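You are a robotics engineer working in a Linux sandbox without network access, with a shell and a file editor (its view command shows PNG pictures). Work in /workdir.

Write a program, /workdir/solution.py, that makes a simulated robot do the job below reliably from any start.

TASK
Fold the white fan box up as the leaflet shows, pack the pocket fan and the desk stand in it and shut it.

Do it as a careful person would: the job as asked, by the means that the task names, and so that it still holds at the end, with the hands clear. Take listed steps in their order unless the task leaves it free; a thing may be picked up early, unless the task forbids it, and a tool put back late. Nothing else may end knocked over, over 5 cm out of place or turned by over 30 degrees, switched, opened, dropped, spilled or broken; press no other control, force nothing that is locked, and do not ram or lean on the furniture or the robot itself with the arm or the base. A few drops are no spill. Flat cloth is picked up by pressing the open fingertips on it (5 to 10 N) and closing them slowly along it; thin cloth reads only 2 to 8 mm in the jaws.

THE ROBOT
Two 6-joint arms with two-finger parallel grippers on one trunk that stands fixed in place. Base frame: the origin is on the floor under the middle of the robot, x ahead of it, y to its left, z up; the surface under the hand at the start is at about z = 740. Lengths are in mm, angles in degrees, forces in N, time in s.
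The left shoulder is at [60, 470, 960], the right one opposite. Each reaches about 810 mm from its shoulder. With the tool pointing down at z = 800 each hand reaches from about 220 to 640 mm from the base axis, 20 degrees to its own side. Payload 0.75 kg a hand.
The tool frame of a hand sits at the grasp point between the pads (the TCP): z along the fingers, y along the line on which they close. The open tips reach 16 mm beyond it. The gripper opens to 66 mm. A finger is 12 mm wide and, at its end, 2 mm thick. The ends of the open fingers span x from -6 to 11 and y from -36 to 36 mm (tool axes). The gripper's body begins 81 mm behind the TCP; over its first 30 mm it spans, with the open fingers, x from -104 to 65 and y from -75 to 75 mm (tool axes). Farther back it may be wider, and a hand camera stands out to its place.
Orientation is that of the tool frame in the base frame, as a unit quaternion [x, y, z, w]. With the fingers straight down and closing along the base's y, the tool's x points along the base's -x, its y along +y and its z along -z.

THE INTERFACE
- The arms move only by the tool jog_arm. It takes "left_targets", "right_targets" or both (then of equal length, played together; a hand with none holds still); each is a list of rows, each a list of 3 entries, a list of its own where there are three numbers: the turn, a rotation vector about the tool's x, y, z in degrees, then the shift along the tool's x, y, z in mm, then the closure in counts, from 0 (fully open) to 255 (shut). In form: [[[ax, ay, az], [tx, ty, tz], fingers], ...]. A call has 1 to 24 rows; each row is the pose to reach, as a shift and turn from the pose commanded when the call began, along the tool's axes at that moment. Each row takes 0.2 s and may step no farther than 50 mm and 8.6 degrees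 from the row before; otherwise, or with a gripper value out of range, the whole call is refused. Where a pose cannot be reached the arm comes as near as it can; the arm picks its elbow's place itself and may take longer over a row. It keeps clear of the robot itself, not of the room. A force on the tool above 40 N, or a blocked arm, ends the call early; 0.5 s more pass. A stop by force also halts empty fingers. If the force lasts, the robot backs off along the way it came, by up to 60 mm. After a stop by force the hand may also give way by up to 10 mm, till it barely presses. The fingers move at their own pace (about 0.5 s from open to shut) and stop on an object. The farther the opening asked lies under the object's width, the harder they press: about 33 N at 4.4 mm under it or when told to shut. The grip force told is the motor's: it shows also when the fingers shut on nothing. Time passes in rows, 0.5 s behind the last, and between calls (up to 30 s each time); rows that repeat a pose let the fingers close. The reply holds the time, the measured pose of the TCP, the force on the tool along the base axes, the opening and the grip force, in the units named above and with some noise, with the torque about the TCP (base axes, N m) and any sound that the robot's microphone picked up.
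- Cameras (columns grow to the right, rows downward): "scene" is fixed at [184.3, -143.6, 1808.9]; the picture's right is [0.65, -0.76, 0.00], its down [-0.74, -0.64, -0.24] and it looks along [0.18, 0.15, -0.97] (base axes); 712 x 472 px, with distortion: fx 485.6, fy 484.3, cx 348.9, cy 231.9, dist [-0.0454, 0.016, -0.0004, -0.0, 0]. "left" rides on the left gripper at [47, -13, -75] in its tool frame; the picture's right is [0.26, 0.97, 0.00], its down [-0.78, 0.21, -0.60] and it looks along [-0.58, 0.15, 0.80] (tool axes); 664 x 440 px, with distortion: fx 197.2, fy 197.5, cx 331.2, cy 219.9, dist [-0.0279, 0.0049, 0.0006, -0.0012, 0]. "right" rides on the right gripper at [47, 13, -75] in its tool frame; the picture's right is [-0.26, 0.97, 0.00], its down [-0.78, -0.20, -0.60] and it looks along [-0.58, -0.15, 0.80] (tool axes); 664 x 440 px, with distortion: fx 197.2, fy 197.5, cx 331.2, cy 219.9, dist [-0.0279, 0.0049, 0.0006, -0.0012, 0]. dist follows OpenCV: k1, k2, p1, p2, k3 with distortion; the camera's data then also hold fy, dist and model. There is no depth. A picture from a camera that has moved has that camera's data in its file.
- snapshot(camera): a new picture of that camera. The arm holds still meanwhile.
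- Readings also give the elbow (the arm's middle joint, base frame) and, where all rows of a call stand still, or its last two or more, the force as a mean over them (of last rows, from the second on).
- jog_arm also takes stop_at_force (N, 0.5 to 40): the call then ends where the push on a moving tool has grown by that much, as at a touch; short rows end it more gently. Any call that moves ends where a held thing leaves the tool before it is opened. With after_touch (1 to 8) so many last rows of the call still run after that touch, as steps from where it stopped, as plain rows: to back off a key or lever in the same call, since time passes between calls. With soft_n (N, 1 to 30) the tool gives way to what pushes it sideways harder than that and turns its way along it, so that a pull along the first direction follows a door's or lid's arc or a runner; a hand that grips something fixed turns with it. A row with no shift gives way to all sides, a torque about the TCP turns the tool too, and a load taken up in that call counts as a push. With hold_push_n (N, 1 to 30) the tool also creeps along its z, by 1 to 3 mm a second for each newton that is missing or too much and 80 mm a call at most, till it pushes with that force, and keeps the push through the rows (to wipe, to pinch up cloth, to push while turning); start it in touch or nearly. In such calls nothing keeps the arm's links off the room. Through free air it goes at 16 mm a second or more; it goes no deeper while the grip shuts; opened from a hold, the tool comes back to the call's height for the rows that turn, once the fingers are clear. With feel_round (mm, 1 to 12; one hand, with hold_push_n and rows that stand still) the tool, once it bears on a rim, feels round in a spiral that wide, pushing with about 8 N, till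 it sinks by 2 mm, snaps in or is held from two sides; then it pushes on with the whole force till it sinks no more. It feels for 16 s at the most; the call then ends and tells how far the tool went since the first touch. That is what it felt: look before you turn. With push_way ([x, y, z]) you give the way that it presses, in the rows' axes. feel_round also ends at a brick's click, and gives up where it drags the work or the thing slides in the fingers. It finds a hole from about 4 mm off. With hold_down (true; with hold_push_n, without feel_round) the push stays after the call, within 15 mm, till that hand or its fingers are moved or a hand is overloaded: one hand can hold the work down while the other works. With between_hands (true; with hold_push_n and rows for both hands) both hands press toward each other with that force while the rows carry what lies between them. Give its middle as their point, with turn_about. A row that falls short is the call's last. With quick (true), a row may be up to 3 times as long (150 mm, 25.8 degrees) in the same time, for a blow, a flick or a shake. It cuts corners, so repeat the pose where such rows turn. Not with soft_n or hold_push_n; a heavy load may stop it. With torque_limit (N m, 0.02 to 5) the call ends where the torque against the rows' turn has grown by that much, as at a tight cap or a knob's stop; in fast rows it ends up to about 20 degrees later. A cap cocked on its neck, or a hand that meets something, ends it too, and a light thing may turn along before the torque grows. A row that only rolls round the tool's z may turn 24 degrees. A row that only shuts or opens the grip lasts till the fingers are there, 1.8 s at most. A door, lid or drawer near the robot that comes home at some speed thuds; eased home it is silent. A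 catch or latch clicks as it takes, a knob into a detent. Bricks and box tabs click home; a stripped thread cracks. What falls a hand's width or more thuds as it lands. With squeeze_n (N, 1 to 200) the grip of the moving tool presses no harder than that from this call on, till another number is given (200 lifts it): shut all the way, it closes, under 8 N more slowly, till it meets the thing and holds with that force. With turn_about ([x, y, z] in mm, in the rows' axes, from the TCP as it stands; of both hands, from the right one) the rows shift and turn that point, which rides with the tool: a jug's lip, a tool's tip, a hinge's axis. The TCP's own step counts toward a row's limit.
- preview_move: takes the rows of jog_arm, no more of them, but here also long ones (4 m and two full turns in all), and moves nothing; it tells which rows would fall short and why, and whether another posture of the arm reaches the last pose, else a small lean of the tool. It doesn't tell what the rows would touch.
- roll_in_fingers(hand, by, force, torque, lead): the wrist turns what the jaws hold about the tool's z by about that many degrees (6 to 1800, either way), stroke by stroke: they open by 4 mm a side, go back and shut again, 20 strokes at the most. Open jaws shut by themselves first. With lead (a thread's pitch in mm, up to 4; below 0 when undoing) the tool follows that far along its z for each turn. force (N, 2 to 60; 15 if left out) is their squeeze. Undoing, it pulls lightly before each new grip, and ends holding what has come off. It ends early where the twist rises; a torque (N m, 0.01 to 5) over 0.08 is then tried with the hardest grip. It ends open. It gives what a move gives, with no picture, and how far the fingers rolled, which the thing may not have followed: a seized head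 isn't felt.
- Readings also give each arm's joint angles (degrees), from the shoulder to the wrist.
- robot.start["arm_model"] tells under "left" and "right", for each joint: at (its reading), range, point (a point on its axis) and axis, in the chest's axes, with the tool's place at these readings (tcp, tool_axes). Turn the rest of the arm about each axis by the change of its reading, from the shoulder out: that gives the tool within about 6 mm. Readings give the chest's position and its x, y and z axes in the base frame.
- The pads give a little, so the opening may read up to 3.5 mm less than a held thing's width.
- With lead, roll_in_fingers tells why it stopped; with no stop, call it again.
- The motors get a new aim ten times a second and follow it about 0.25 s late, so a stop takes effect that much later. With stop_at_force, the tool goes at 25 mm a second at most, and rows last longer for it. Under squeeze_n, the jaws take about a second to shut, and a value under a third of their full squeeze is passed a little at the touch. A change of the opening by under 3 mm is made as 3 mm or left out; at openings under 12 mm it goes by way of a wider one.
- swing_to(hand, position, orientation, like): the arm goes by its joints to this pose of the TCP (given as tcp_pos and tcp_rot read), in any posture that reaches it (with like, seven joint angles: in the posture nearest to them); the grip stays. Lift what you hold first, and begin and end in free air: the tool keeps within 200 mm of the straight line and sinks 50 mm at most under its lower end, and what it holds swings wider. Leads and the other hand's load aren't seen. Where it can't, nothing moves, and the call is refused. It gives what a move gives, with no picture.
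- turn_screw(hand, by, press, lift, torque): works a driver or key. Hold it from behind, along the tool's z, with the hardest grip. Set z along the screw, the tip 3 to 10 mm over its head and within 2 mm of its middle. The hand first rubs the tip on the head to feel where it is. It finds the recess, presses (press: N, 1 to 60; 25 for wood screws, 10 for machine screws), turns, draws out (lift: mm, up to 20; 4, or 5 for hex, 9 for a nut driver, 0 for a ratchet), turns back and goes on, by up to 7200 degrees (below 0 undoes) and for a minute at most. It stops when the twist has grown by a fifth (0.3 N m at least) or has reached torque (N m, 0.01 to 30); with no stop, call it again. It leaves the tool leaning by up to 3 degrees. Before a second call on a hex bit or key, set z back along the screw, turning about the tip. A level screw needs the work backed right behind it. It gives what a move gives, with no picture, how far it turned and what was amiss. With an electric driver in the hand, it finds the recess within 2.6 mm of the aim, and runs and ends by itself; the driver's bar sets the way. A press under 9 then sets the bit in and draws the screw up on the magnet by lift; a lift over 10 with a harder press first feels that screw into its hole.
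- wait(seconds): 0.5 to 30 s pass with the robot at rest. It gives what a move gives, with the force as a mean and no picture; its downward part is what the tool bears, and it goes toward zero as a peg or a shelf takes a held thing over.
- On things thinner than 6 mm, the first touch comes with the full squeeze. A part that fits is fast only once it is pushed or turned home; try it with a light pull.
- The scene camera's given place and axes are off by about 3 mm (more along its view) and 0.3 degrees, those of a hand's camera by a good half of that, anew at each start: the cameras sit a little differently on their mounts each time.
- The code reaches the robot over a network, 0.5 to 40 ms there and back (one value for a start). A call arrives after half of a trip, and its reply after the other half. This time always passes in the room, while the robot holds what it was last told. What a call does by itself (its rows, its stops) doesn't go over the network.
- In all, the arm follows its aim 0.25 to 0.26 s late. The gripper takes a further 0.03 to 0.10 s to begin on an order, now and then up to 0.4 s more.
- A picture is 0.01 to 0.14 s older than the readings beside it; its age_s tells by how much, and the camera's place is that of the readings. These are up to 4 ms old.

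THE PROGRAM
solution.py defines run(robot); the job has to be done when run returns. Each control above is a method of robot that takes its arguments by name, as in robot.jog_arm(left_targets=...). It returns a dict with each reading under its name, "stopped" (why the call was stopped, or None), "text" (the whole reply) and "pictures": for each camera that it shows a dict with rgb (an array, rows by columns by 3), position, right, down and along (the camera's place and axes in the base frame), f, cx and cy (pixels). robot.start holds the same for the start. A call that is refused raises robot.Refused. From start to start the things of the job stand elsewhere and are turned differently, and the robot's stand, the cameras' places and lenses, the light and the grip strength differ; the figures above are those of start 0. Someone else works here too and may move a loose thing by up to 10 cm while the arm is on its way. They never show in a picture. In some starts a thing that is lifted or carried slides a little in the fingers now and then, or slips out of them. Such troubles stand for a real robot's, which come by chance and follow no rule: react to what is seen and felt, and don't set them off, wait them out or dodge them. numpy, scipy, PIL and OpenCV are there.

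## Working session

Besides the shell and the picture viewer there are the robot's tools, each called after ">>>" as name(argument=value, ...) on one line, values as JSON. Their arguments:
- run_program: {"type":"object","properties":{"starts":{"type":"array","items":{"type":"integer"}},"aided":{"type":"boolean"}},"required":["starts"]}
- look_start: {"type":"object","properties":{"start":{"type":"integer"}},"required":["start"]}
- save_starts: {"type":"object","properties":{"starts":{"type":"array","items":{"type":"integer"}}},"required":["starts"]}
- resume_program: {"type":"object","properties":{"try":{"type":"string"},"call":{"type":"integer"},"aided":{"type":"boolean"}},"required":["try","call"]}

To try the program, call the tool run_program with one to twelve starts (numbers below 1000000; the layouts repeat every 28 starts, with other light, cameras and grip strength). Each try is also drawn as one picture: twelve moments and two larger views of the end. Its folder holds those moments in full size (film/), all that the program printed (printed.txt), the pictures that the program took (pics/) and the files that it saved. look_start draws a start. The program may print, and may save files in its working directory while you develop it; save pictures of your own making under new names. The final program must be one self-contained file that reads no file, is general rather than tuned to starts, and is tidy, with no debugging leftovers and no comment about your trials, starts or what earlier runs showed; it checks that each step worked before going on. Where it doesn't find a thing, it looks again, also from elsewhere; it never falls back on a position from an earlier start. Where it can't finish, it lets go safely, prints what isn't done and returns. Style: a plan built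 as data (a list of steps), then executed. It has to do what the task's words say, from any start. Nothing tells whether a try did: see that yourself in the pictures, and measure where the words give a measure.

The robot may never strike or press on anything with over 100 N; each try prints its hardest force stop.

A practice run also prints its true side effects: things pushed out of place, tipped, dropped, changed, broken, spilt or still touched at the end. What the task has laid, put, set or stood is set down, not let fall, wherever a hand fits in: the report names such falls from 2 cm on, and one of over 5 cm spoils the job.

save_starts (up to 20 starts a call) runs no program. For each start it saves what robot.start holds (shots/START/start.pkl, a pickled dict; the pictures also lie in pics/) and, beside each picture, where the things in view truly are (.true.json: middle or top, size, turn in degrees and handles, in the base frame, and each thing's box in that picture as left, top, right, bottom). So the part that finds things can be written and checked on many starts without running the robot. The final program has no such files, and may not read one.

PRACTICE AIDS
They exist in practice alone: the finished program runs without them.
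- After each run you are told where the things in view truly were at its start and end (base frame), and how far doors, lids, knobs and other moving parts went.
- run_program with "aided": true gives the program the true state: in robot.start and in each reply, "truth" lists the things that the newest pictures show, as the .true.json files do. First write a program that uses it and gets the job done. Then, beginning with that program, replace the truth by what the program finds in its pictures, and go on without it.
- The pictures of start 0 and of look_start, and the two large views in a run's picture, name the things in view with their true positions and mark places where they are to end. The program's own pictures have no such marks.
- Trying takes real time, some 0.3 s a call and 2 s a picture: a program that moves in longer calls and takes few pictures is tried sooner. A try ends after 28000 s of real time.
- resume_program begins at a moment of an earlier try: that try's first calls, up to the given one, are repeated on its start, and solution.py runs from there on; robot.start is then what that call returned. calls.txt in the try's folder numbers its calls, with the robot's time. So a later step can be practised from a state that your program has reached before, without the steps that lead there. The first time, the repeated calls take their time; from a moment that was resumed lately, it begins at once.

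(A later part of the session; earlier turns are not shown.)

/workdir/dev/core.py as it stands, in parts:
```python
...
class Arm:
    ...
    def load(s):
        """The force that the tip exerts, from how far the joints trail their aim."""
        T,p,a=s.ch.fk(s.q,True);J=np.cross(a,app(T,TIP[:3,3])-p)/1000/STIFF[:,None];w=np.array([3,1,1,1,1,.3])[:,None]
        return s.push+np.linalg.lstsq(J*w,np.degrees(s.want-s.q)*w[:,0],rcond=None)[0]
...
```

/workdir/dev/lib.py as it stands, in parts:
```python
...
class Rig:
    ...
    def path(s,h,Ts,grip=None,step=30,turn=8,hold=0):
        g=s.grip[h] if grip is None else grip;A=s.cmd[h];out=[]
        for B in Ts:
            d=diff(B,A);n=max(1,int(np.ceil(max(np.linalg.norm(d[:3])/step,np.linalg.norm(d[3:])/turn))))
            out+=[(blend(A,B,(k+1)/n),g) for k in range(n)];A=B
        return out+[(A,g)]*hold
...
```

>>> save_starts(starts=[120,121,122,123,124,125,126,127,128,129,130,131,132,133,134,135,136,137,138,139])

```text
shots/120: start.pkl, pics/000_scene.true.json, pics/000_right.true.json, pics/000_left.true.json
shots/121: start.pkl, pics/000_scene.true.json, pics/000_right.true.json, pics/000_left.true.json
shots/122: start.pkl, pics/000_scene.true.json, pics/000_right.true.json, pics/000_left.true.json
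shots/123: start.pkl, pics/000_scene.true.json, pics/000_right.true.json, pics/000_left.true.json
shots/124: start.pkl, pics/000_scene.true.json, pics/000_right.true.json, pics/000_left.true.json
shots/125: start.pkl, pics/000_scene.true.json, pics/000_right.true.json, pics/000_left.true.json
shots/126: start.pkl, pics/000_scene.true.json, pics/000_right.true.json, pics/000_left.true.json
shots/127: start.pkl, pics/000_scene.true.json, pics/000_right.true.json, pics/000_left.true.json
shots/128: start.pkl, pics/000_scene.true.json, pics/000_right.true.json, pics/000_left.true.json
shots/129: start.pkl, pics/000_scene.true.json, pics/000_right.true.json, pics/000_left.true.json
shots/130: start.pkl, pics/000_scene.true.json, pics/000_right.true.json, pics/000_left.true.json
shots/131: start.pkl, pics/000_scene.true.json, pics/000_right.true.json, pics/000_left.true.json
shots/132: start.pkl, pics/000_scene.true.json, pics/000_right.true.json, pics/000_left.true.json
shots/133: start.pkl, pics/000_scene.true.json, pics/000_right.true.json, pics/000_left.true.json
shots/134: start.pkl, pics/000_scene.true.json, pics/000_right.true.json, pics/000_left.true.json
shots/135: start.pkl, pics/000_scene.true.json, pics/000_right.true.json, pics/000_left.true.json
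shots/136: start.pkl, pics/000_scene.true.json, pics/000_right.true.json, pics/000_left.true.json
shots/137: start.pkl, pics/000_scene.true.json, pics/000_right.true.json, pics/000_left.true.json
shots/138: start.pkl, pics/000_scene.true.json, pics/000_right.true.json, pics/000_left.true.json
shots/139: start.pkl, pics/000_scene.true.json, pics/000_right.true.json, pics/000_left.true.json
```

View /workdir/runs/114_start56/film.png

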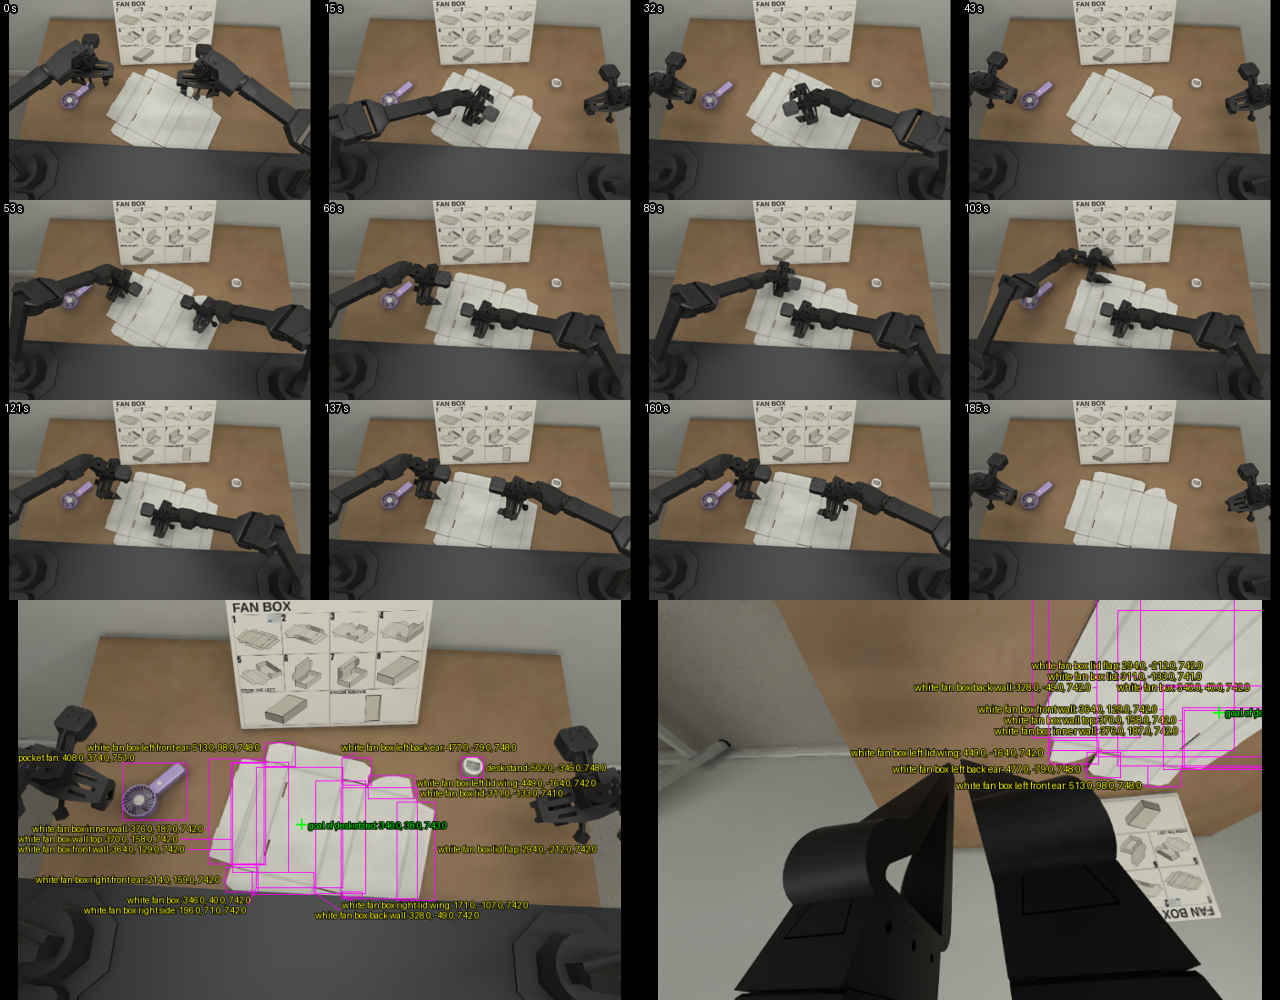

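```bash
cd /workdir; cat > dev/camstats.py <<'P'
import sys,pickle,glob;sys.path.insert(0,'/workdir/dev')
import numpy as np,cv2
rows=[]
for s in sorted(int(d.split('/')[-1]) for d in glob.glob('shots/*')):
    st=pickle.load(open(f'shots/{s}/start.pkl','rb'));o=[]
    for c in('scene','left','right'):
        im=st['pictures'][c]['rgb'].astype(np.float32);b=cv2.GaussianBlur(im,(0,0),1.5)+8
        w=np.log(b[...,0]/b[...,2]);wood=(w>.3)&(w<.75)&(b[...,1]>45)
        g=np.median(b[...,1][wood])-8 if wood.sum()>300 else 0
        noise=np.median(np.abs((im-cv2.GaussianBlur(im,(0,0),1.2))[...,1][wood]))*1.5 if wood.sum()>300 else 0
        o+=[g,np.median(w[wood]) if wood.sum()>300 else 0,100*(im[...,1]>=250).mean(),noise]
    a=st['arm_model']['left'];rows.append([s]+o+list(np.array(a['point'][1])+st['chest position'])+[st['pictures']['left']['f'],st['pictures']['scene']['f']])
R=np.array(rows);np.set_printoptions(precision=2,suppress=True,linewidth=200)
for q in(0,5,50,95,100):print(q,np.percentile(R[:,1:],q,axis=0))
for k,c in enumerate(('scene','left','right')):
    i=np.argsort(R[:,1+4*k]);print(c,'dark',[(int(R[j,0]),int(R[j,1+4*k])) for j in i[:5]],'bright',[(int(R[j,0]),int(R[j,1+4*k]),int(R[j,3+4*k])) for j in i[::-1][:9]])
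    i=np.argsort(-R[:,4+4*k]/R[:,1+4*k].clip(1));print('   noisy',[(int(R[j,0]),round(R[j,4+4*k],1)) for j in i[:4]])
P
python3 dev/camstats.py | sed 's/np.float64//g'; sed -n 1,60p dev/dry2.py
```

```text
0 [  0.     0.     0.     0.    77.65   0.34   0.     0.64   0.     0.     0.     0.    59.8  469.8  959.8  197.2  343.  ]
5 [ 84.42   0.35   0.     0.71  85.34   0.37   0.     0.7   87.94   0.33   0.     0.67  59.9  469.8  959.8  197.2  398.65]
50 [108.36   0.47   0.     1.22  99.78   0.47   0.     1.24 102.91   0.46   0.     1.06  60.   470.   960.   197.2  542.95]
95 [130.28   0.56   1.51   2.03 131.45   0.57   4.63   2.09 134.02   0.58   2.34   2.1   60.11 470.2  960.2  197.2  612.3 ]
100 [138.31   0.62  11.96   2.22 139.02   0.6   15.1    2.25 144.2    0.61  19.67   2.18  60.2  470.2  960.3  197.2  612.3 ]
scene dark [(21, 0), (138, 53), (137, 79), (135, 79), (120, 84)] bright [(106, 138, 3), (2, 136, 0), (117, 136, 11), (108, 136, 6), (130, 129, 1), (9, 128, 1), (15, 128, 0), (19, 127, 0), (103, 126, 0)]
   noisy [(138, (2.1)), (122, (2.0)), (135, (1.6)), (126, (2.2))]
left dark [(137, 77), (135, 83), (6, 83), (122, 84), (105, 85)] bright [(130, 139, 15), (16, 136, 14), (104, 136, 8), (25, 134, 4), (9, 131, 10), (106, 129, 0), (127, 124, 0), (19, 122, 0), (29, 117, 0)]
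   noisy [(122, (1.9)), (112, (2.0)), (132, (2.1)), (32, (2.3))]
right dark [(21, 0), (27, 82), (110, 85), (6, 86), (112, 88)] bright [(134, 144, 9), (100, 143, 0), (19, 141, 7), (3, 141, 19), (25, 133, 2), (106, 132, 0), (105, 126, 0), (28, 125, 0), (29, 124, 0)]
   noisy [(27, (2.1)), (30, (2.1)), (0, (2.0)), (23, (2.1))]
import sys;sys.path.insert(0,'/workdir/dev')
from newlib import *
m=load()
class R:
    start=pickle.load(open('/workdir/shots/21/start.pkl','rb'))
class Dry(m.Job):
    def call(s,c,**a):
        for x in s.arms.values():x.angles=x.aim;x.width=66*(1-x.closure/255) if x.closure<250 else s.held
        return dict(stopped=None,text='')
    def play(s,rows,**o):
        for h,r in rows.items():
            a=s.arms[h];a.ordered,a.closure=r[-1]
            for T,c in r:
                t=m.apply(T,[0,0,16.5])
                if t[2]<790:s.minx=min(s.minx,t[0])
            s.mine=min(s.mine,a.aim[2])
        s.call('')
    def swing(s,h,T):a=s.arms[h];a.angles=a.solve(T,a.angles);a.let_be()
    def glance(s,h):pass
    def locate(s,*a):pass
    def snap(s,c):return None
    def survey(s,changed=(),hands=m.HANDS,behind=110):
        s.go(step=40,**{h:[s.risen(h,150),m.Aim(m.pose([0,110 if h=='left' else -behind,170],m.attitude(-90*m.SIDE[h],27)),66)] for h in hands})
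    def lean_for(s,h,least,*a):
        l=super().lean_for(h,least,*a);s.extra=max(s.extra,l-least);return l
if __name__=='__main__':
  for y in map(float,sys.argv[1:]):
    j=Dry(R());j.places={'fan':np.array([450,350,30.]),'stand':np.array([400,-350,0.])};m.find_thing=lambda v,n,p:(1,j.places[n]);o=[];j.park()
    for k,st in enumerate(m.PLAN[1:],1):
        if st.station:j.box=m.level(st.station.x+(8 if st.station is not m.NEAR else 0),y,st.station.yaw)
        j.minx=999;j.mine=99;j.extra=0;j.held={12:9,16:29,17:45}.get(k,2)
        try:j.survey();st.action(j);o.append(f'{k}:x{j.minx:.0f}e{j.mine:.0f}'+(f'+{j.extra:.0f}' if j.extra else ''))
        except m.Trouble as t:o.append(f'{k}:{t}');j.park()
    print(y,*o)
```

```bash
cd /workdir; wc -l src/*.py; cat src/p1_geometry.py src/p2*.py src/p3*.py
```

```text
   95 src/p1_geometry.py
  141 src/p2_blank.py
  236 src/p3_vision.py
  279 src/p4_arms.py
  175 src/p5_job.py
  638 src/p6_handling.py
   89 src/p7_plan.py
 1653 total
"""Folds the white fan box from its flat blank, packs the fan and the stand in it and shuts it.

The card springs back to a little over half of the angle it was bent to, so each panel is bent well
past its place. The box frame has its origin under the middle of the base, u toward the far side
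wall, v toward the front wall and z up. Lengths are in mm, angles in degrees, forces in N.
"""
import re
from collections import namedtuple
from contextlib import suppress
from functools import partial

import cv2
import numpy as np
from scipy.ndimage import map_coordinates
from scipy.optimize import least_squares
from scipy.spatial import cKDTree
from scipy.spatial.transform import Rotation

TABLE = 740.
HANDS = ('left', 'right')
OTHER = {'left': 'right', 'right': 'left'}
SIDE = {'left': 1, 'right': -1}


class Trouble(Exception):
    """A step cannot go on as it was planned."""


# ---------------------------------------------------------------- geometry

def pose(position=(0, 0, 0), rotation=None):
    T = np.eye(4)
    T[:3, 3] = position
    if rotation is not None:
        T[:3, :3] = rotation
    return T


def inv(T):
    return pose(-T[:3, :3].T @ T[:3, 3], T[:3, :3].T)


def apply(T, points):
    return np.asarray(points, float) @ T[:3, :3].T + T[:3, 3]


def turn(vector):
    return cv2.Rodrigues(np.radians(np.asarray(vector, float)))[0]


def turn_of(R):
    return np.degrees(Rotation.from_matrix(R).as_rotvec())


def twist(x):
    return pose(x[:3], turn(x[3:6]))


def gap(A, B):
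    """The shift and the turn that lead from B to A."""
    return np.r_[A[:3, 3] - B[:3, 3], turn_of(A[:3, :3] @ B[:3, :3].T)]


def blend(A, B, t):
    return pose(A[:3, 3] * (1 - t) + B[:3, 3] * t, A[:3, :3] @ turn(t * turn_of(A[:3, :3].T @ B[:3, :3])))


def level(x, y, yaw, z=TABLE):
    return pose([x, y, z], turn([0, 0, yaw]))


def place_of(T):
    return np.array([T[0, 3], T[1, 3], np.degrees(np.arctan2(T[1, 0], T[0, 0]))])


def unit(angle):
    return np.array([np.cos(np.radians(angle)), np.sin(np.radians(angle))])


def wrap(angle, half=180):
    return (angle + half) % (2 * half) - half


def normed(vectors):
    return vectors / (np.linalg.norm(vectors, axis=-1, keepdims=True) + 1e-9)


def span(low, high, step):
    return np.arange(low, high + step / 2, step)


def grid(*axes):
    return np.stack(np.meshgrid(*axes, indexing='ij'), -1).reshape(-1, len(axes))


# ---------------------------------------------------------------- the blank

CARD = 2.8
HALF = CARD / 2
Panel = namedtuple('Panel', 'parent point axis outline')


def both_halves(points):
    return points + [(-u, v) for u, v in points[::-1]]


def make_panels():
    """Each panel with the panel it hangs on, a point and the axis of its crease, and its flat outline."""
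    panels = {
        'base': Panel(None, None, None, both_halves([(126.5, -64.1), (126.5, 64.1)])),
        'front': Panel('base', (0, 64.1), (1, 0), both_halves([(127.5, 64.1), (127.5, 117.2)])),
        'rim': Panel('front', (0, 117.2), (1, 0), both_halves([(123.5, 117.2), (123.5, 123.9)])),
        'inner': Panel('rim', (0, 123.9), (1, 0), both_halves(
            [(123.5, 123.9), (120.5, 175.5), (87.5, 175.5), (85.5, 178.5), (54.5, 178.5), (52.5, 175.5)])),
        'back': Panel('base', (0, -64.1), (-1, 0), both_halves([(126.5, -117), (126.5, -64.1)])),
        'lid': Panel('back', (0, -117), (-1, 0), both_halves([(122, -235.2), (122, -117)])),
        'flap': Panel('lid', (0, -235.2), (-1, 0), both_halves([(105, -279.7), (117, -235.2)]))}
    side = np.array([(126.5, -60.7), (179.7, -60.7), (179.7, 60.7), (126.5, 60.7)])
    ear = np.array([(129.8, 60.7), (177.5, 60.7), (177.5, 101), (167.7, 120.7), (129.8, 120.7)])
    wing = np.array([(122, -123.5), (132, -126.5), (141, -133), (150, -143), (159, -157), (167, -172),
                     (167, -211), (122, -228)])
    for su, end in ((1, 'far'), (-1, 'near')):
        panels[f'{end} side'] = Panel('base', (su * 126.5, 0), (0, -su), side * (su, 1))
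        panels[f'{end} front ear'] = Panel(f'{end} side', (0, 60.7), (1, 0), ear * (su, 1))
        panels[f'{end} back ear'] = Panel(f'{end} side', (0, -60.7), (-1, 0), ear * (su, -1))
        panels[f'{end} wing'] = Panel('lid', (su * 122, 0), (0, -su), wing * (su, 1))
    return panels


class Blank:
    """The shape of the card at given folds, and which of its edges a camera sees."""
    panels = make_panels()
    names = list(panels)
    hinges = names[1:]

    def __init__(self):
        self.map = np.full((1200, 1200), -1, np.int32)
        samples = []
        for k, panel in enumerate(self.panels.values()):
            outline = np.array(panel.outline, float)
            cv2.fillPoly(self.map, [np.round(outline * 2 + 600).astype(np.int32)], k)
            outward = np.sign(cv2.contourArea(outline.astype(np.float32), True))
            for a, b in zip(outline, np.roll(outline, -1, 0)):
                count, along = max(1, int(np.linalg.norm(b - a) / 5)), normed(b - a)
                for t in (np.arange(count) + .5) / count:
                    samples.append([*(a + t * (b - a)), HALF, outward * along[1], -outward * along[0], 0, k])
        samples = np.array(samples)
        self.point, self.outward, self.panel = samples[:, :3], samples[:, 3:6], samples[:, 6].astype(int)
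        self.is_cut = self.panel_at(self.point + 1.2 * self.outward) < 0
        self.carried = np.array([[self.hangs_on(name, hinge) for hinge in self.hinges] for name in self.names])

    def hangs_on(self, name, hinge):
        return name is not None and (name == hinge or self.hangs_on(self.panels[name].parent, hinge))

    def panel_at(self, flat_points):
        cell = np.clip(np.round(flat_points[:, :2] * 2 + 600), 0, 1199).astype(int)
        return self.map[cell[:, 1], cell[:, 0]]

    def frames(self, folds):
        frames = {'base': np.eye(4)}
        for name in self.hinges:
            parent, point, axis, _ = self.panels[name]
            R, point = turn(np.r_[axis, 0] * folds[name]), np.r_[point, HALF]
            frames[name] = frames[parent] @ pose(point - R @ point, R)
        return np.array(list(frames.values()))

    def first_hits(self, frames, eye, targets, but=-1):
        """Where the rays from eye to the targets first meet a panel, as a share of their length."""
        nearest = np.full(len(targets), np.inf)
        for k, frame in enumerate(frames):
            origin, rays = apply(inv(frame), eye), (targets - eye) @ frame[:3, :3]
            share = (HALF - origin[2]) / np.where(np.abs(rays[:, 2]) < 1e-6, 1e-6, rays[:, 2])
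            hit = (share > 0) & (self.panel_at(origin + share[:, None] * rays) == k) & (but != k)
            nearest = np.where(hit, np.minimum(nearest, share), nearest)
        return nearest

    def white_rims(self, frames, eye, focal, panels):
        """Points where a white face of the chosen panels ends against the table or a brown cut edge, as seen from eye.

        Returns the points, the ways out of the face across the view, their panels and whether the
        table lies behind them.
        """
        chosen = panels[self.panel]
        panel, frame = self.panel[chosen], frames[self.panel[chosen]]
        middle = np.einsum('nij,nj->ni', frame[:, :3, :3], self.point[chosen]) + frame[:, :3, 3]
        outward = np.einsum('nij,nj->ni', frame[:, :3, :3], self.outward[chosen])
        distance, sight = np.linalg.norm(eye - middle, axis=1), normed(eye - middle)
        squareness = (frame[:, :3, 2] * sight).sum(1)
        points = middle + HALF * np.sign(squareness)[:, None] * frame[:, :3, 2]
        across = normed(np.cross(np.cross(frame[:, :3, 2], outward), sight))
        across *= np.sign((across * outward).sum(1))[:, None]
        pixel = distance / focal
        hidden = self.first_hits(frames, eye, points - 1.5 * outward, panel) < 1 - 2 / distance
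        near_table = points[:, 2] < 220 * sight[:, 2]
        bare = near_table & np.isinf(self.first_hits(frames, eye, points + (3.5 * pixel)[:, None] * across))
        cut_shows = self.is_cut[chosen] & (CARD * (outward * sight).sum(1) > .8 * pixel)
        seen = ~hidden & (np.abs(squareness) > .12) & (bare | cut_shows)
        return points[seen], across[seen], panel[seen], bare[seen]

    def footprint(self, folds):
        """Points on the card as it shows from above, and points on the table around it."""
        u, v = span(-216, 216, 12), span(-312, 216, 12)
        points = np.c_[grid(u, v), np.zeros(len(u) * len(v))]
        share = self.first_hits(self.frames(folds), np.array([0, 0, 1e4]), points)
        covered = np.isfinite(share)
        points[covered, 2] = 1e4 * (1 - share[covered])
        near = cv2.dilate(covered.reshape(len(u), -1).astype(np.uint8), np.ones((5, 5), np.uint8)).ravel() > 0
        return points[covered][::5], points[near & ~covered][::3]


BLANK = Blank()
EARS = [f'{end} {wall} ear' for wall in ('front', 'back') for end in ('far', 'near')]


def disc(x, radius, angles):
    return [(x + radius * unit(a)[0], radius * unit(a)[1]) for a in angles]


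def fan_outline(grow):
    handle = [(x, s * (15 + grow)) for x in span(8, 72, 16) for s in (1, -1)]
    return disc(-42, 38 + grow, span(45, 315, 30)) + handle + [(80 + grow, y) for y in (-8, 0, 8)]


def stand_outline(grow):
    return disc(0, 23 + grow, span(0, 340, 20))


Thing = namedtuple('Thing', 'colours outline height turns clear_score')
THINGS = {'fan': Thing(('purple', 'not purple'), fan_outline, 22, span(0, 345, 15), .6),
          'stand': Thing(('white', 'wood'), stand_outline, 17, [0], .7)}


def outline_of(name, place):
    return apply(level(*place), [(x, y, 0) for x, y in THINGS[name].outline(0)])


# ---------------------------------------------------------------- pictures

def camera_pose(picture):
    axes = np.array([picture['right'], picture['down'], picture['along']]).T
    return pose(picture['position'], Rotation.from_matrix(axes).as_matrix())


def sample(image, pixels, order=1):
    return map_coordinates(image, [pixels[..., 1], pixels[..., 0]], order=order, mode='nearest')


def colour_cast(picture):
    """The colour of the brightest things in a picture, which are white ones as a rule."""
    pixels = picture['rgb'][::3, ::3].reshape(-1, 3) + 8.
    low, high = np.percentile(pixels[:, 2], [93, 98])
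    white = np.median(pixels[(pixels[:, 2] >= low) & (pixels[:, 2] <= high)], 0)
    return white / white[1]


class View:
    """A picture with the pose of its camera, its colours and the rims of the white faces in it."""

    def __init__(self, camera, picture, eye, cast):
        self.camera, self.picture, self.eye, self.focal = camera, picture, eye, picture['f']
        image = cv2.GaussianBlur(((picture['rgb'] + 8.) / cast).astype(np.float32), (0, 0), .8)
        red, green, blue = cv2.split(image)
        warmth = np.log(red / blue)
        wood = green[(np.abs(warmth - .42) < .1) & (green > 50)]
        light = green / (np.median(wood) if len(wood) > 1000 else 115)
        purple = np.clip(8 * np.minimum(np.log(blue / green) - .06, np.log(red / green) + .02), 0, 1) * (light > .25)
        grille = cv2.getStructuringElement(cv2.MORPH_ELLIPSE, (5, 5) if camera == 'scene' else (13, 13))
        purple = cv2.morphologyEx(purple.astype(np.float32), cv2.MORPH_CLOSE, grille)
        self.dark = (light < .55) | ((light < .72) & (warmth < .15))
        self.colours = {'purple': purple, 'not purple': (1 - purple) * ~self.dark,
                        'white': np.clip((.3 - warmth) * 5, 0, 1) * (light > .9) * (1 - purple),
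                        'wood': np.clip((warmth - .1) * 5, 0, 1) * (light > .3)}
        self.find_edges(red, blue, warmth, light)

    def find_edges(self, red, blue, warmth, light):
        slope = np.dstack([cv2.Sobel(blue, cv2.CV_32F, 1, 0), cv2.Sobel(blue, cv2.CV_32F, 0, 1)]) / 8
        steepness = np.linalg.norm(slope, axis=2)
        rows, columns = np.nonzero((steepness > 4) & (light > .45))
        pixels, normals = np.c_[columns, rows].astype(float), -normed(slope[rows, columns])
        before, here, after = (sample(steepness, pixels + d * normals) for d in (-1, 0, 1))
        crest = (here >= before) & (here > after)
        pixels += normals * (.5 * (before - after) / np.minimum(before - 2 * here + after, -1e-6))[:, None]
        pixels, normals = pixels[crest], normals[crest]

        def beside(image, d):
            return sample(image, pixels + d * normals)

        white = (np.abs(beside(warmth, -2) - .08) < .2) & (beside(light, -2) > .7)
        brown = (beside(warmth, 1.3) > beside(warmth, -2) + .04) & (beside(red, 1.3) > .25 * beside(red, -2))
        table = (beside(warmth, 3.5) > beside(warmth, -3) + .15) & (beside(blue, -3) > 1.25 * beside(blue, 3.5))
        edges = np.c_[pixels, normals]
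        self.edges, self.trees = {False: edges[white & brown], True: edges[white & brown & table]}, {}

    def project(self, points):
        """Pixels of points in the camera's frame."""
        p = self.picture
        x, y = (points[..., i] / np.maximum(points[..., 2], 1e-3) for i in (0, 1))
        k1, k2, p1, p2, k3 = p['dist']
        r = np.minimum(x * x + y * y, 6)
        s = 1 + r * (k1 + r * (k2 + r * k3))
        return np.stack([p['f'] * (x * s + 2 * p1 * x * y + p2 * (r + 2 * x * x)) + p['cx'],
                         p['fy'] * (y * s + p1 * (r + 2 * y * y) + 2 * p2 * x * y) + p['cy']], -1)

    def cells(self, points):
        """Rows and columns of points in the camera's frame, and whether the picture holds them."""
        pixels = np.round(np.clip(self.project(points), -1, 9999)).astype(int)
        height, width = self.dark.shape
        shown = (points[..., 2] > 10) & (pixels >= 4).all(-1) & (pixels < (width - 4, height - 4)).all(-1)
        return pixels[..., 1] * shown, pixels[..., 0] * shown, shown

    def match(self, eye, frames, reach, panels=np.full(len(BLANK.names), True)):
        """Pairs the card's rims with the nearest like edges; eye is the camera's pose in the box frame."""
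        points, across, panel, bare = BLANK.white_rims(frames, eye[:3, 3], self.focal, panels)
        local = apply(inv(eye), points)
        rows, columns, shown = self.cells(local)
        coarse = reach > 6
        keep = shown & ~self.dark[rows, columns] & (bare | (not coarse))
        points, across, panel, local = points[keep], across[keep] @ eye[:3, :3], panel[keep], local[keep]
        pixels = self.project(local)
        along = normed(self.project(local + np.cross(across, normed(local))) - pixels)
        normals = np.c_[along[:, 1], -along[:, 0]]
        normals *= np.sign((normals * (self.project(local + across) - pixels)).sum(1))[:, None]
        edges = np.r_[self.edges[coarse], [[-1e4, 0, 0, 0]]]
        if reach not in self.trees:
            self.trees[reach] = cKDTree(edges * (1, 1, 1.5 * reach, 1.5 * reach))
        distance, nearest = self.trees[reach].query(np.c_[pixels, 1.5 * reach * normals])
        miss = ((pixels - edges[nearest, :2]) * normals).sum(1)
        found = distance < 1.3 * reach
        return points, local, panel, normals, np.where(found, miss, 0), found


Fit = namedtuple('Fit', 'box folds eyes knowledge sought found share')


def fit_card(views, box, folds, box_doubt, fold_doubt, eye_doubt, reaches=(12, 7, 4, 4, 2.5, 2.5)):
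    """Fits the box's place, its folds and a small error of each camera to the edges in the views.

    The doubts are standard deviations about the values given.
    """
    hinges = BLANK.hinges
    doubt = np.r_[box_doubt, [fold_doubt.get(name, 1e-3) for name in hinges], np.concatenate(eye_doubt)]
    x, shared = np.zeros(len(doubt)), 3 + len(hinges)

    def state():
        return (box @ level(*x[:3], z=0), {name: folds[name] + d for name, d in zip(hinges, x[3:])},
                [view.eye @ twist(d) for view, d in zip(views, x[shared:].reshape(-1, 6))])

    for reach in np.repeat(reaches, 2):
        now, angles, eyes = state()
        frames = BLANK.frames(angles)
        axes = np.array([F[:3, :3] @ np.r_[BLANK.panels[name].axis, 0] for name, F in zip(hinges, frames[1:])])
        pivots = np.array([apply(F, np.r_[BLANK.panels[name].point, HALF]) for name, F in zip(hinges, frames[1:])])
        knowledge, pull, found_all = np.zeros((len(x), len(x))), x / doubt ** 2, []
        for i, (view, eye) in enumerate(zip(views, eyes)):
            eye = inv(now) @ eye
            points, local, panel, normals, miss, found = view.match(eye, frames, reach)
            sideways = np.c_[normals, -(normals * local[:, :2]).sum(1) / local[:, 2]] * view.focal / local[:, 2:]
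            slope = sideways @ eye[:3, :3].T
            J = np.zeros((len(points), len(x)))
            J[:, :3] = np.c_[slope[:, :2], np.radians(np.cross(points, slope)[:, 2])]
            swings = np.cross(axes, points[:, None] - pivots)
            J[:, 3:shared] = np.radians((swings * slope[:, None]).sum(2)) * BLANK.carried[panel]
            J[:, shared + 6 * i:shared + 6 * i + 6] = -np.c_[sideways, np.radians(np.cross(local, sideways))]
            weight = found / (1 + (4 * miss / reach) ** 2) * min(1, (4 / reach) ** 2)
            knowledge += J.T @ (J * weight[:, None])
            pull += J.T @ (weight * miss)
            found_all.append(found)
        x -= np.linalg.solve(knowledge + np.diag(doubt ** -2), pull)
    found = np.concatenate(found_all)
    return Fit(*state(), knowledge, len(found), found.sum(), found.sum() / max(len(found), 1))


def read_card(views, box, folds, bounds, fixed=()):
    """The box's place and folds; the hinges in bounds are tried at all angles up to their bound."""
    changed = list(bounds)
    eye_doubt = [(1.5, 1.5, 2, .15, .15, .15) if view.camera == 'scene' else (.7, .7, .7, .15, .15, .15) for view in views]
    fold_doubt = {name: 3 for name in BLANK.hinges if (folds[name] or name in changed) and name not in fixed}
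    fit = fit_card(views, box, folds, (10, 10, 4), fold_doubt, eye_doubt)
    if not changed:
        return fit

    def agreement(angles, hinge, others):
        """How well the panels on a hinge show, less those on the other hinges."""
        own = np.array([BLANK.hangs_on(name, hinge) and not any(BLANK.hangs_on(name, other) for other in others)
                        for name in BLANK.names])
        frames, total = BLANK.frames(angles), -sum(abs(angles[name] - folds[name]) for name in changed) / 12
        for view, eye in zip(views, fit.eyes):
            miss, found = view.match(inv(fit.box) @ eye, frames, 2.5, own)[4:]
            total += (found * np.exp(-(miss / 1.6) ** 2 / 2) - .3).sum()
        return total

    def likely(angles, hinge):
        trials = [{**angles, hinge: angle} for angle in span(-40 if hinge in EARS else 0, bounds[hinge], 2)]
        scores = np.array([agreement(trial, hinge, changed[changed.index(hinge) + 1:]) for trial in trials])
        return [trials[k] for k in np.argsort(-scores) if scores[k] == scores[max(k - 3, 0):k + 4].max()]

    readings = likely(fit.folds, changed[0])[:3]
    for hinge in changed[1:]:
        readings = [likely(angles, hinge)[0] for angles in readings]
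    best = max(readings, key=lambda angles: agreement(angles, changed[0], []))
    return fit_card(views, fit.box, best, (5, 5, 2), fold_doubt, eye_doubt, (4, 4, 2.5, 2.5))


def search(views, colours, inside, around, places):
    """The place (x, y, yaw) where the inside points show the first colour and those around the second."""
    points, best = np.r_[inside, around], (-np.inf, None)
    for yaw in np.unique(places[:, 2]):
        here = places[places[:, 2] == yaw]
        turned = apply(level(0, 0, yaw), points)
        for chunk in np.array_split(here, 1 + len(here) * len(points) // 100000):
            has, lacks = np.zeros((2, len(chunk), len(points)))
            for view in views:
                rows, columns, shown = view.cells(apply(inv(view.eye), turned + chunk[:, None] * (1, 1, 0)))
                has += view.colours[colours[0]][rows, columns] * shown
                lacks += view.colours[colours[1]][rows, columns] * shown
            evidence = (has - lacks) / np.maximum(has + lacks, 1)
            parts = np.array([evidence[:, :len(inside)].mean(1), -evidence[:, len(inside):].mean(1)])
            score = .5 * (parts.min(0) + parts.mean(0))
            if score.max() > best[0]:
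                best = score.max(), chunk[score.argmax()]
    return best


def search_box(views, folds):
    places = grid(span(220, 580, 14), span(-260, 260, 14), span(-60, 60, 6))
    return level(*search(views, ('white', 'wood'), *BLANK.footprint(folds), places)[1])


def find_thing(views, name, places):
    """The place of the fan or the stand, and how well it shows (1 at best)."""
    thing = THINGS[name]

    def ring(grow, heights):
        return np.array([(x, y, z) for x, y in thing.outline(grow) for z in heights])

    score, place = search(views, thing.colours, ring(-6, [thing.height]), ring(14, [thing.height / 2]), places)
    heights = (2, thing.height - 2)
    for step in (3, 1):
        shifts = span(-3, 3, 1) * step
        near = place + grid(shifts, shifts, shifts if len(thing.turns) > 1 else [0])
        place = search(views, thing.colours, ring(-1 - step, heights), ring(1 + step, heights), near)[1]
    return score, place


FINGER_OUTLINE = np.array([[13.3, 13.8, -10], [8.35, .55, 16.95], [-1.5, .1, 15.75], [-10.85, 2.65, -10]])


def fit_mount(views, mount):
    """Corrects a hand camera's place on its gripper by the outline of the open fingers in its pictures."""
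    grey = cv2.GaussianBlur(np.mean([view.picture['rgb'].mean(2) for view in views], 0), (0, 0), .7)
    points, ways = [], []
    for sign in (1, -1):
        corners = (FINGER_OUTLINE + (0, 33, 0)) * (1, sign, 1)
        for a, b, margin, count in zip(corners, corners[1:], (.06, .22, .06), (12, 5, 12)):
            points += [a + t * (b - a) for t in np.linspace(margin, 1 - margin, count)]
            ways += [sign * (b - a)] * count

    def pixels_at(shift, ahead=0):
        return views[0].project(apply(inv(pose(shift) @ mount), np.array(points) + ahead * np.array(ways)))

    shift = np.zeros(3)
    for reach in (9, 4, 2.5):
        pixels, steps = pixels_at(shift), span(-reach, reach, .25)
        along = normed(pixels_at(shift, .01) - pixels)
        normals = np.c_[-along[:, 1], along[:, 0]]
        rise = np.gradient(sample(grey, pixels[:, None] + steps[:, None] * normals[:, None], 3), axis=1)
        edges, clear = pixels + steps[rise.argmax(1), None] * normals, rise.max(1) > 1.2
        shift = least_squares(lambda s: np.r_[((pixels_at(s) - edges) * normals).sum(1)[clear] / .3, s / 2],
                              shift, loss='cauchy').x
    return pose(shift) @ mount
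```

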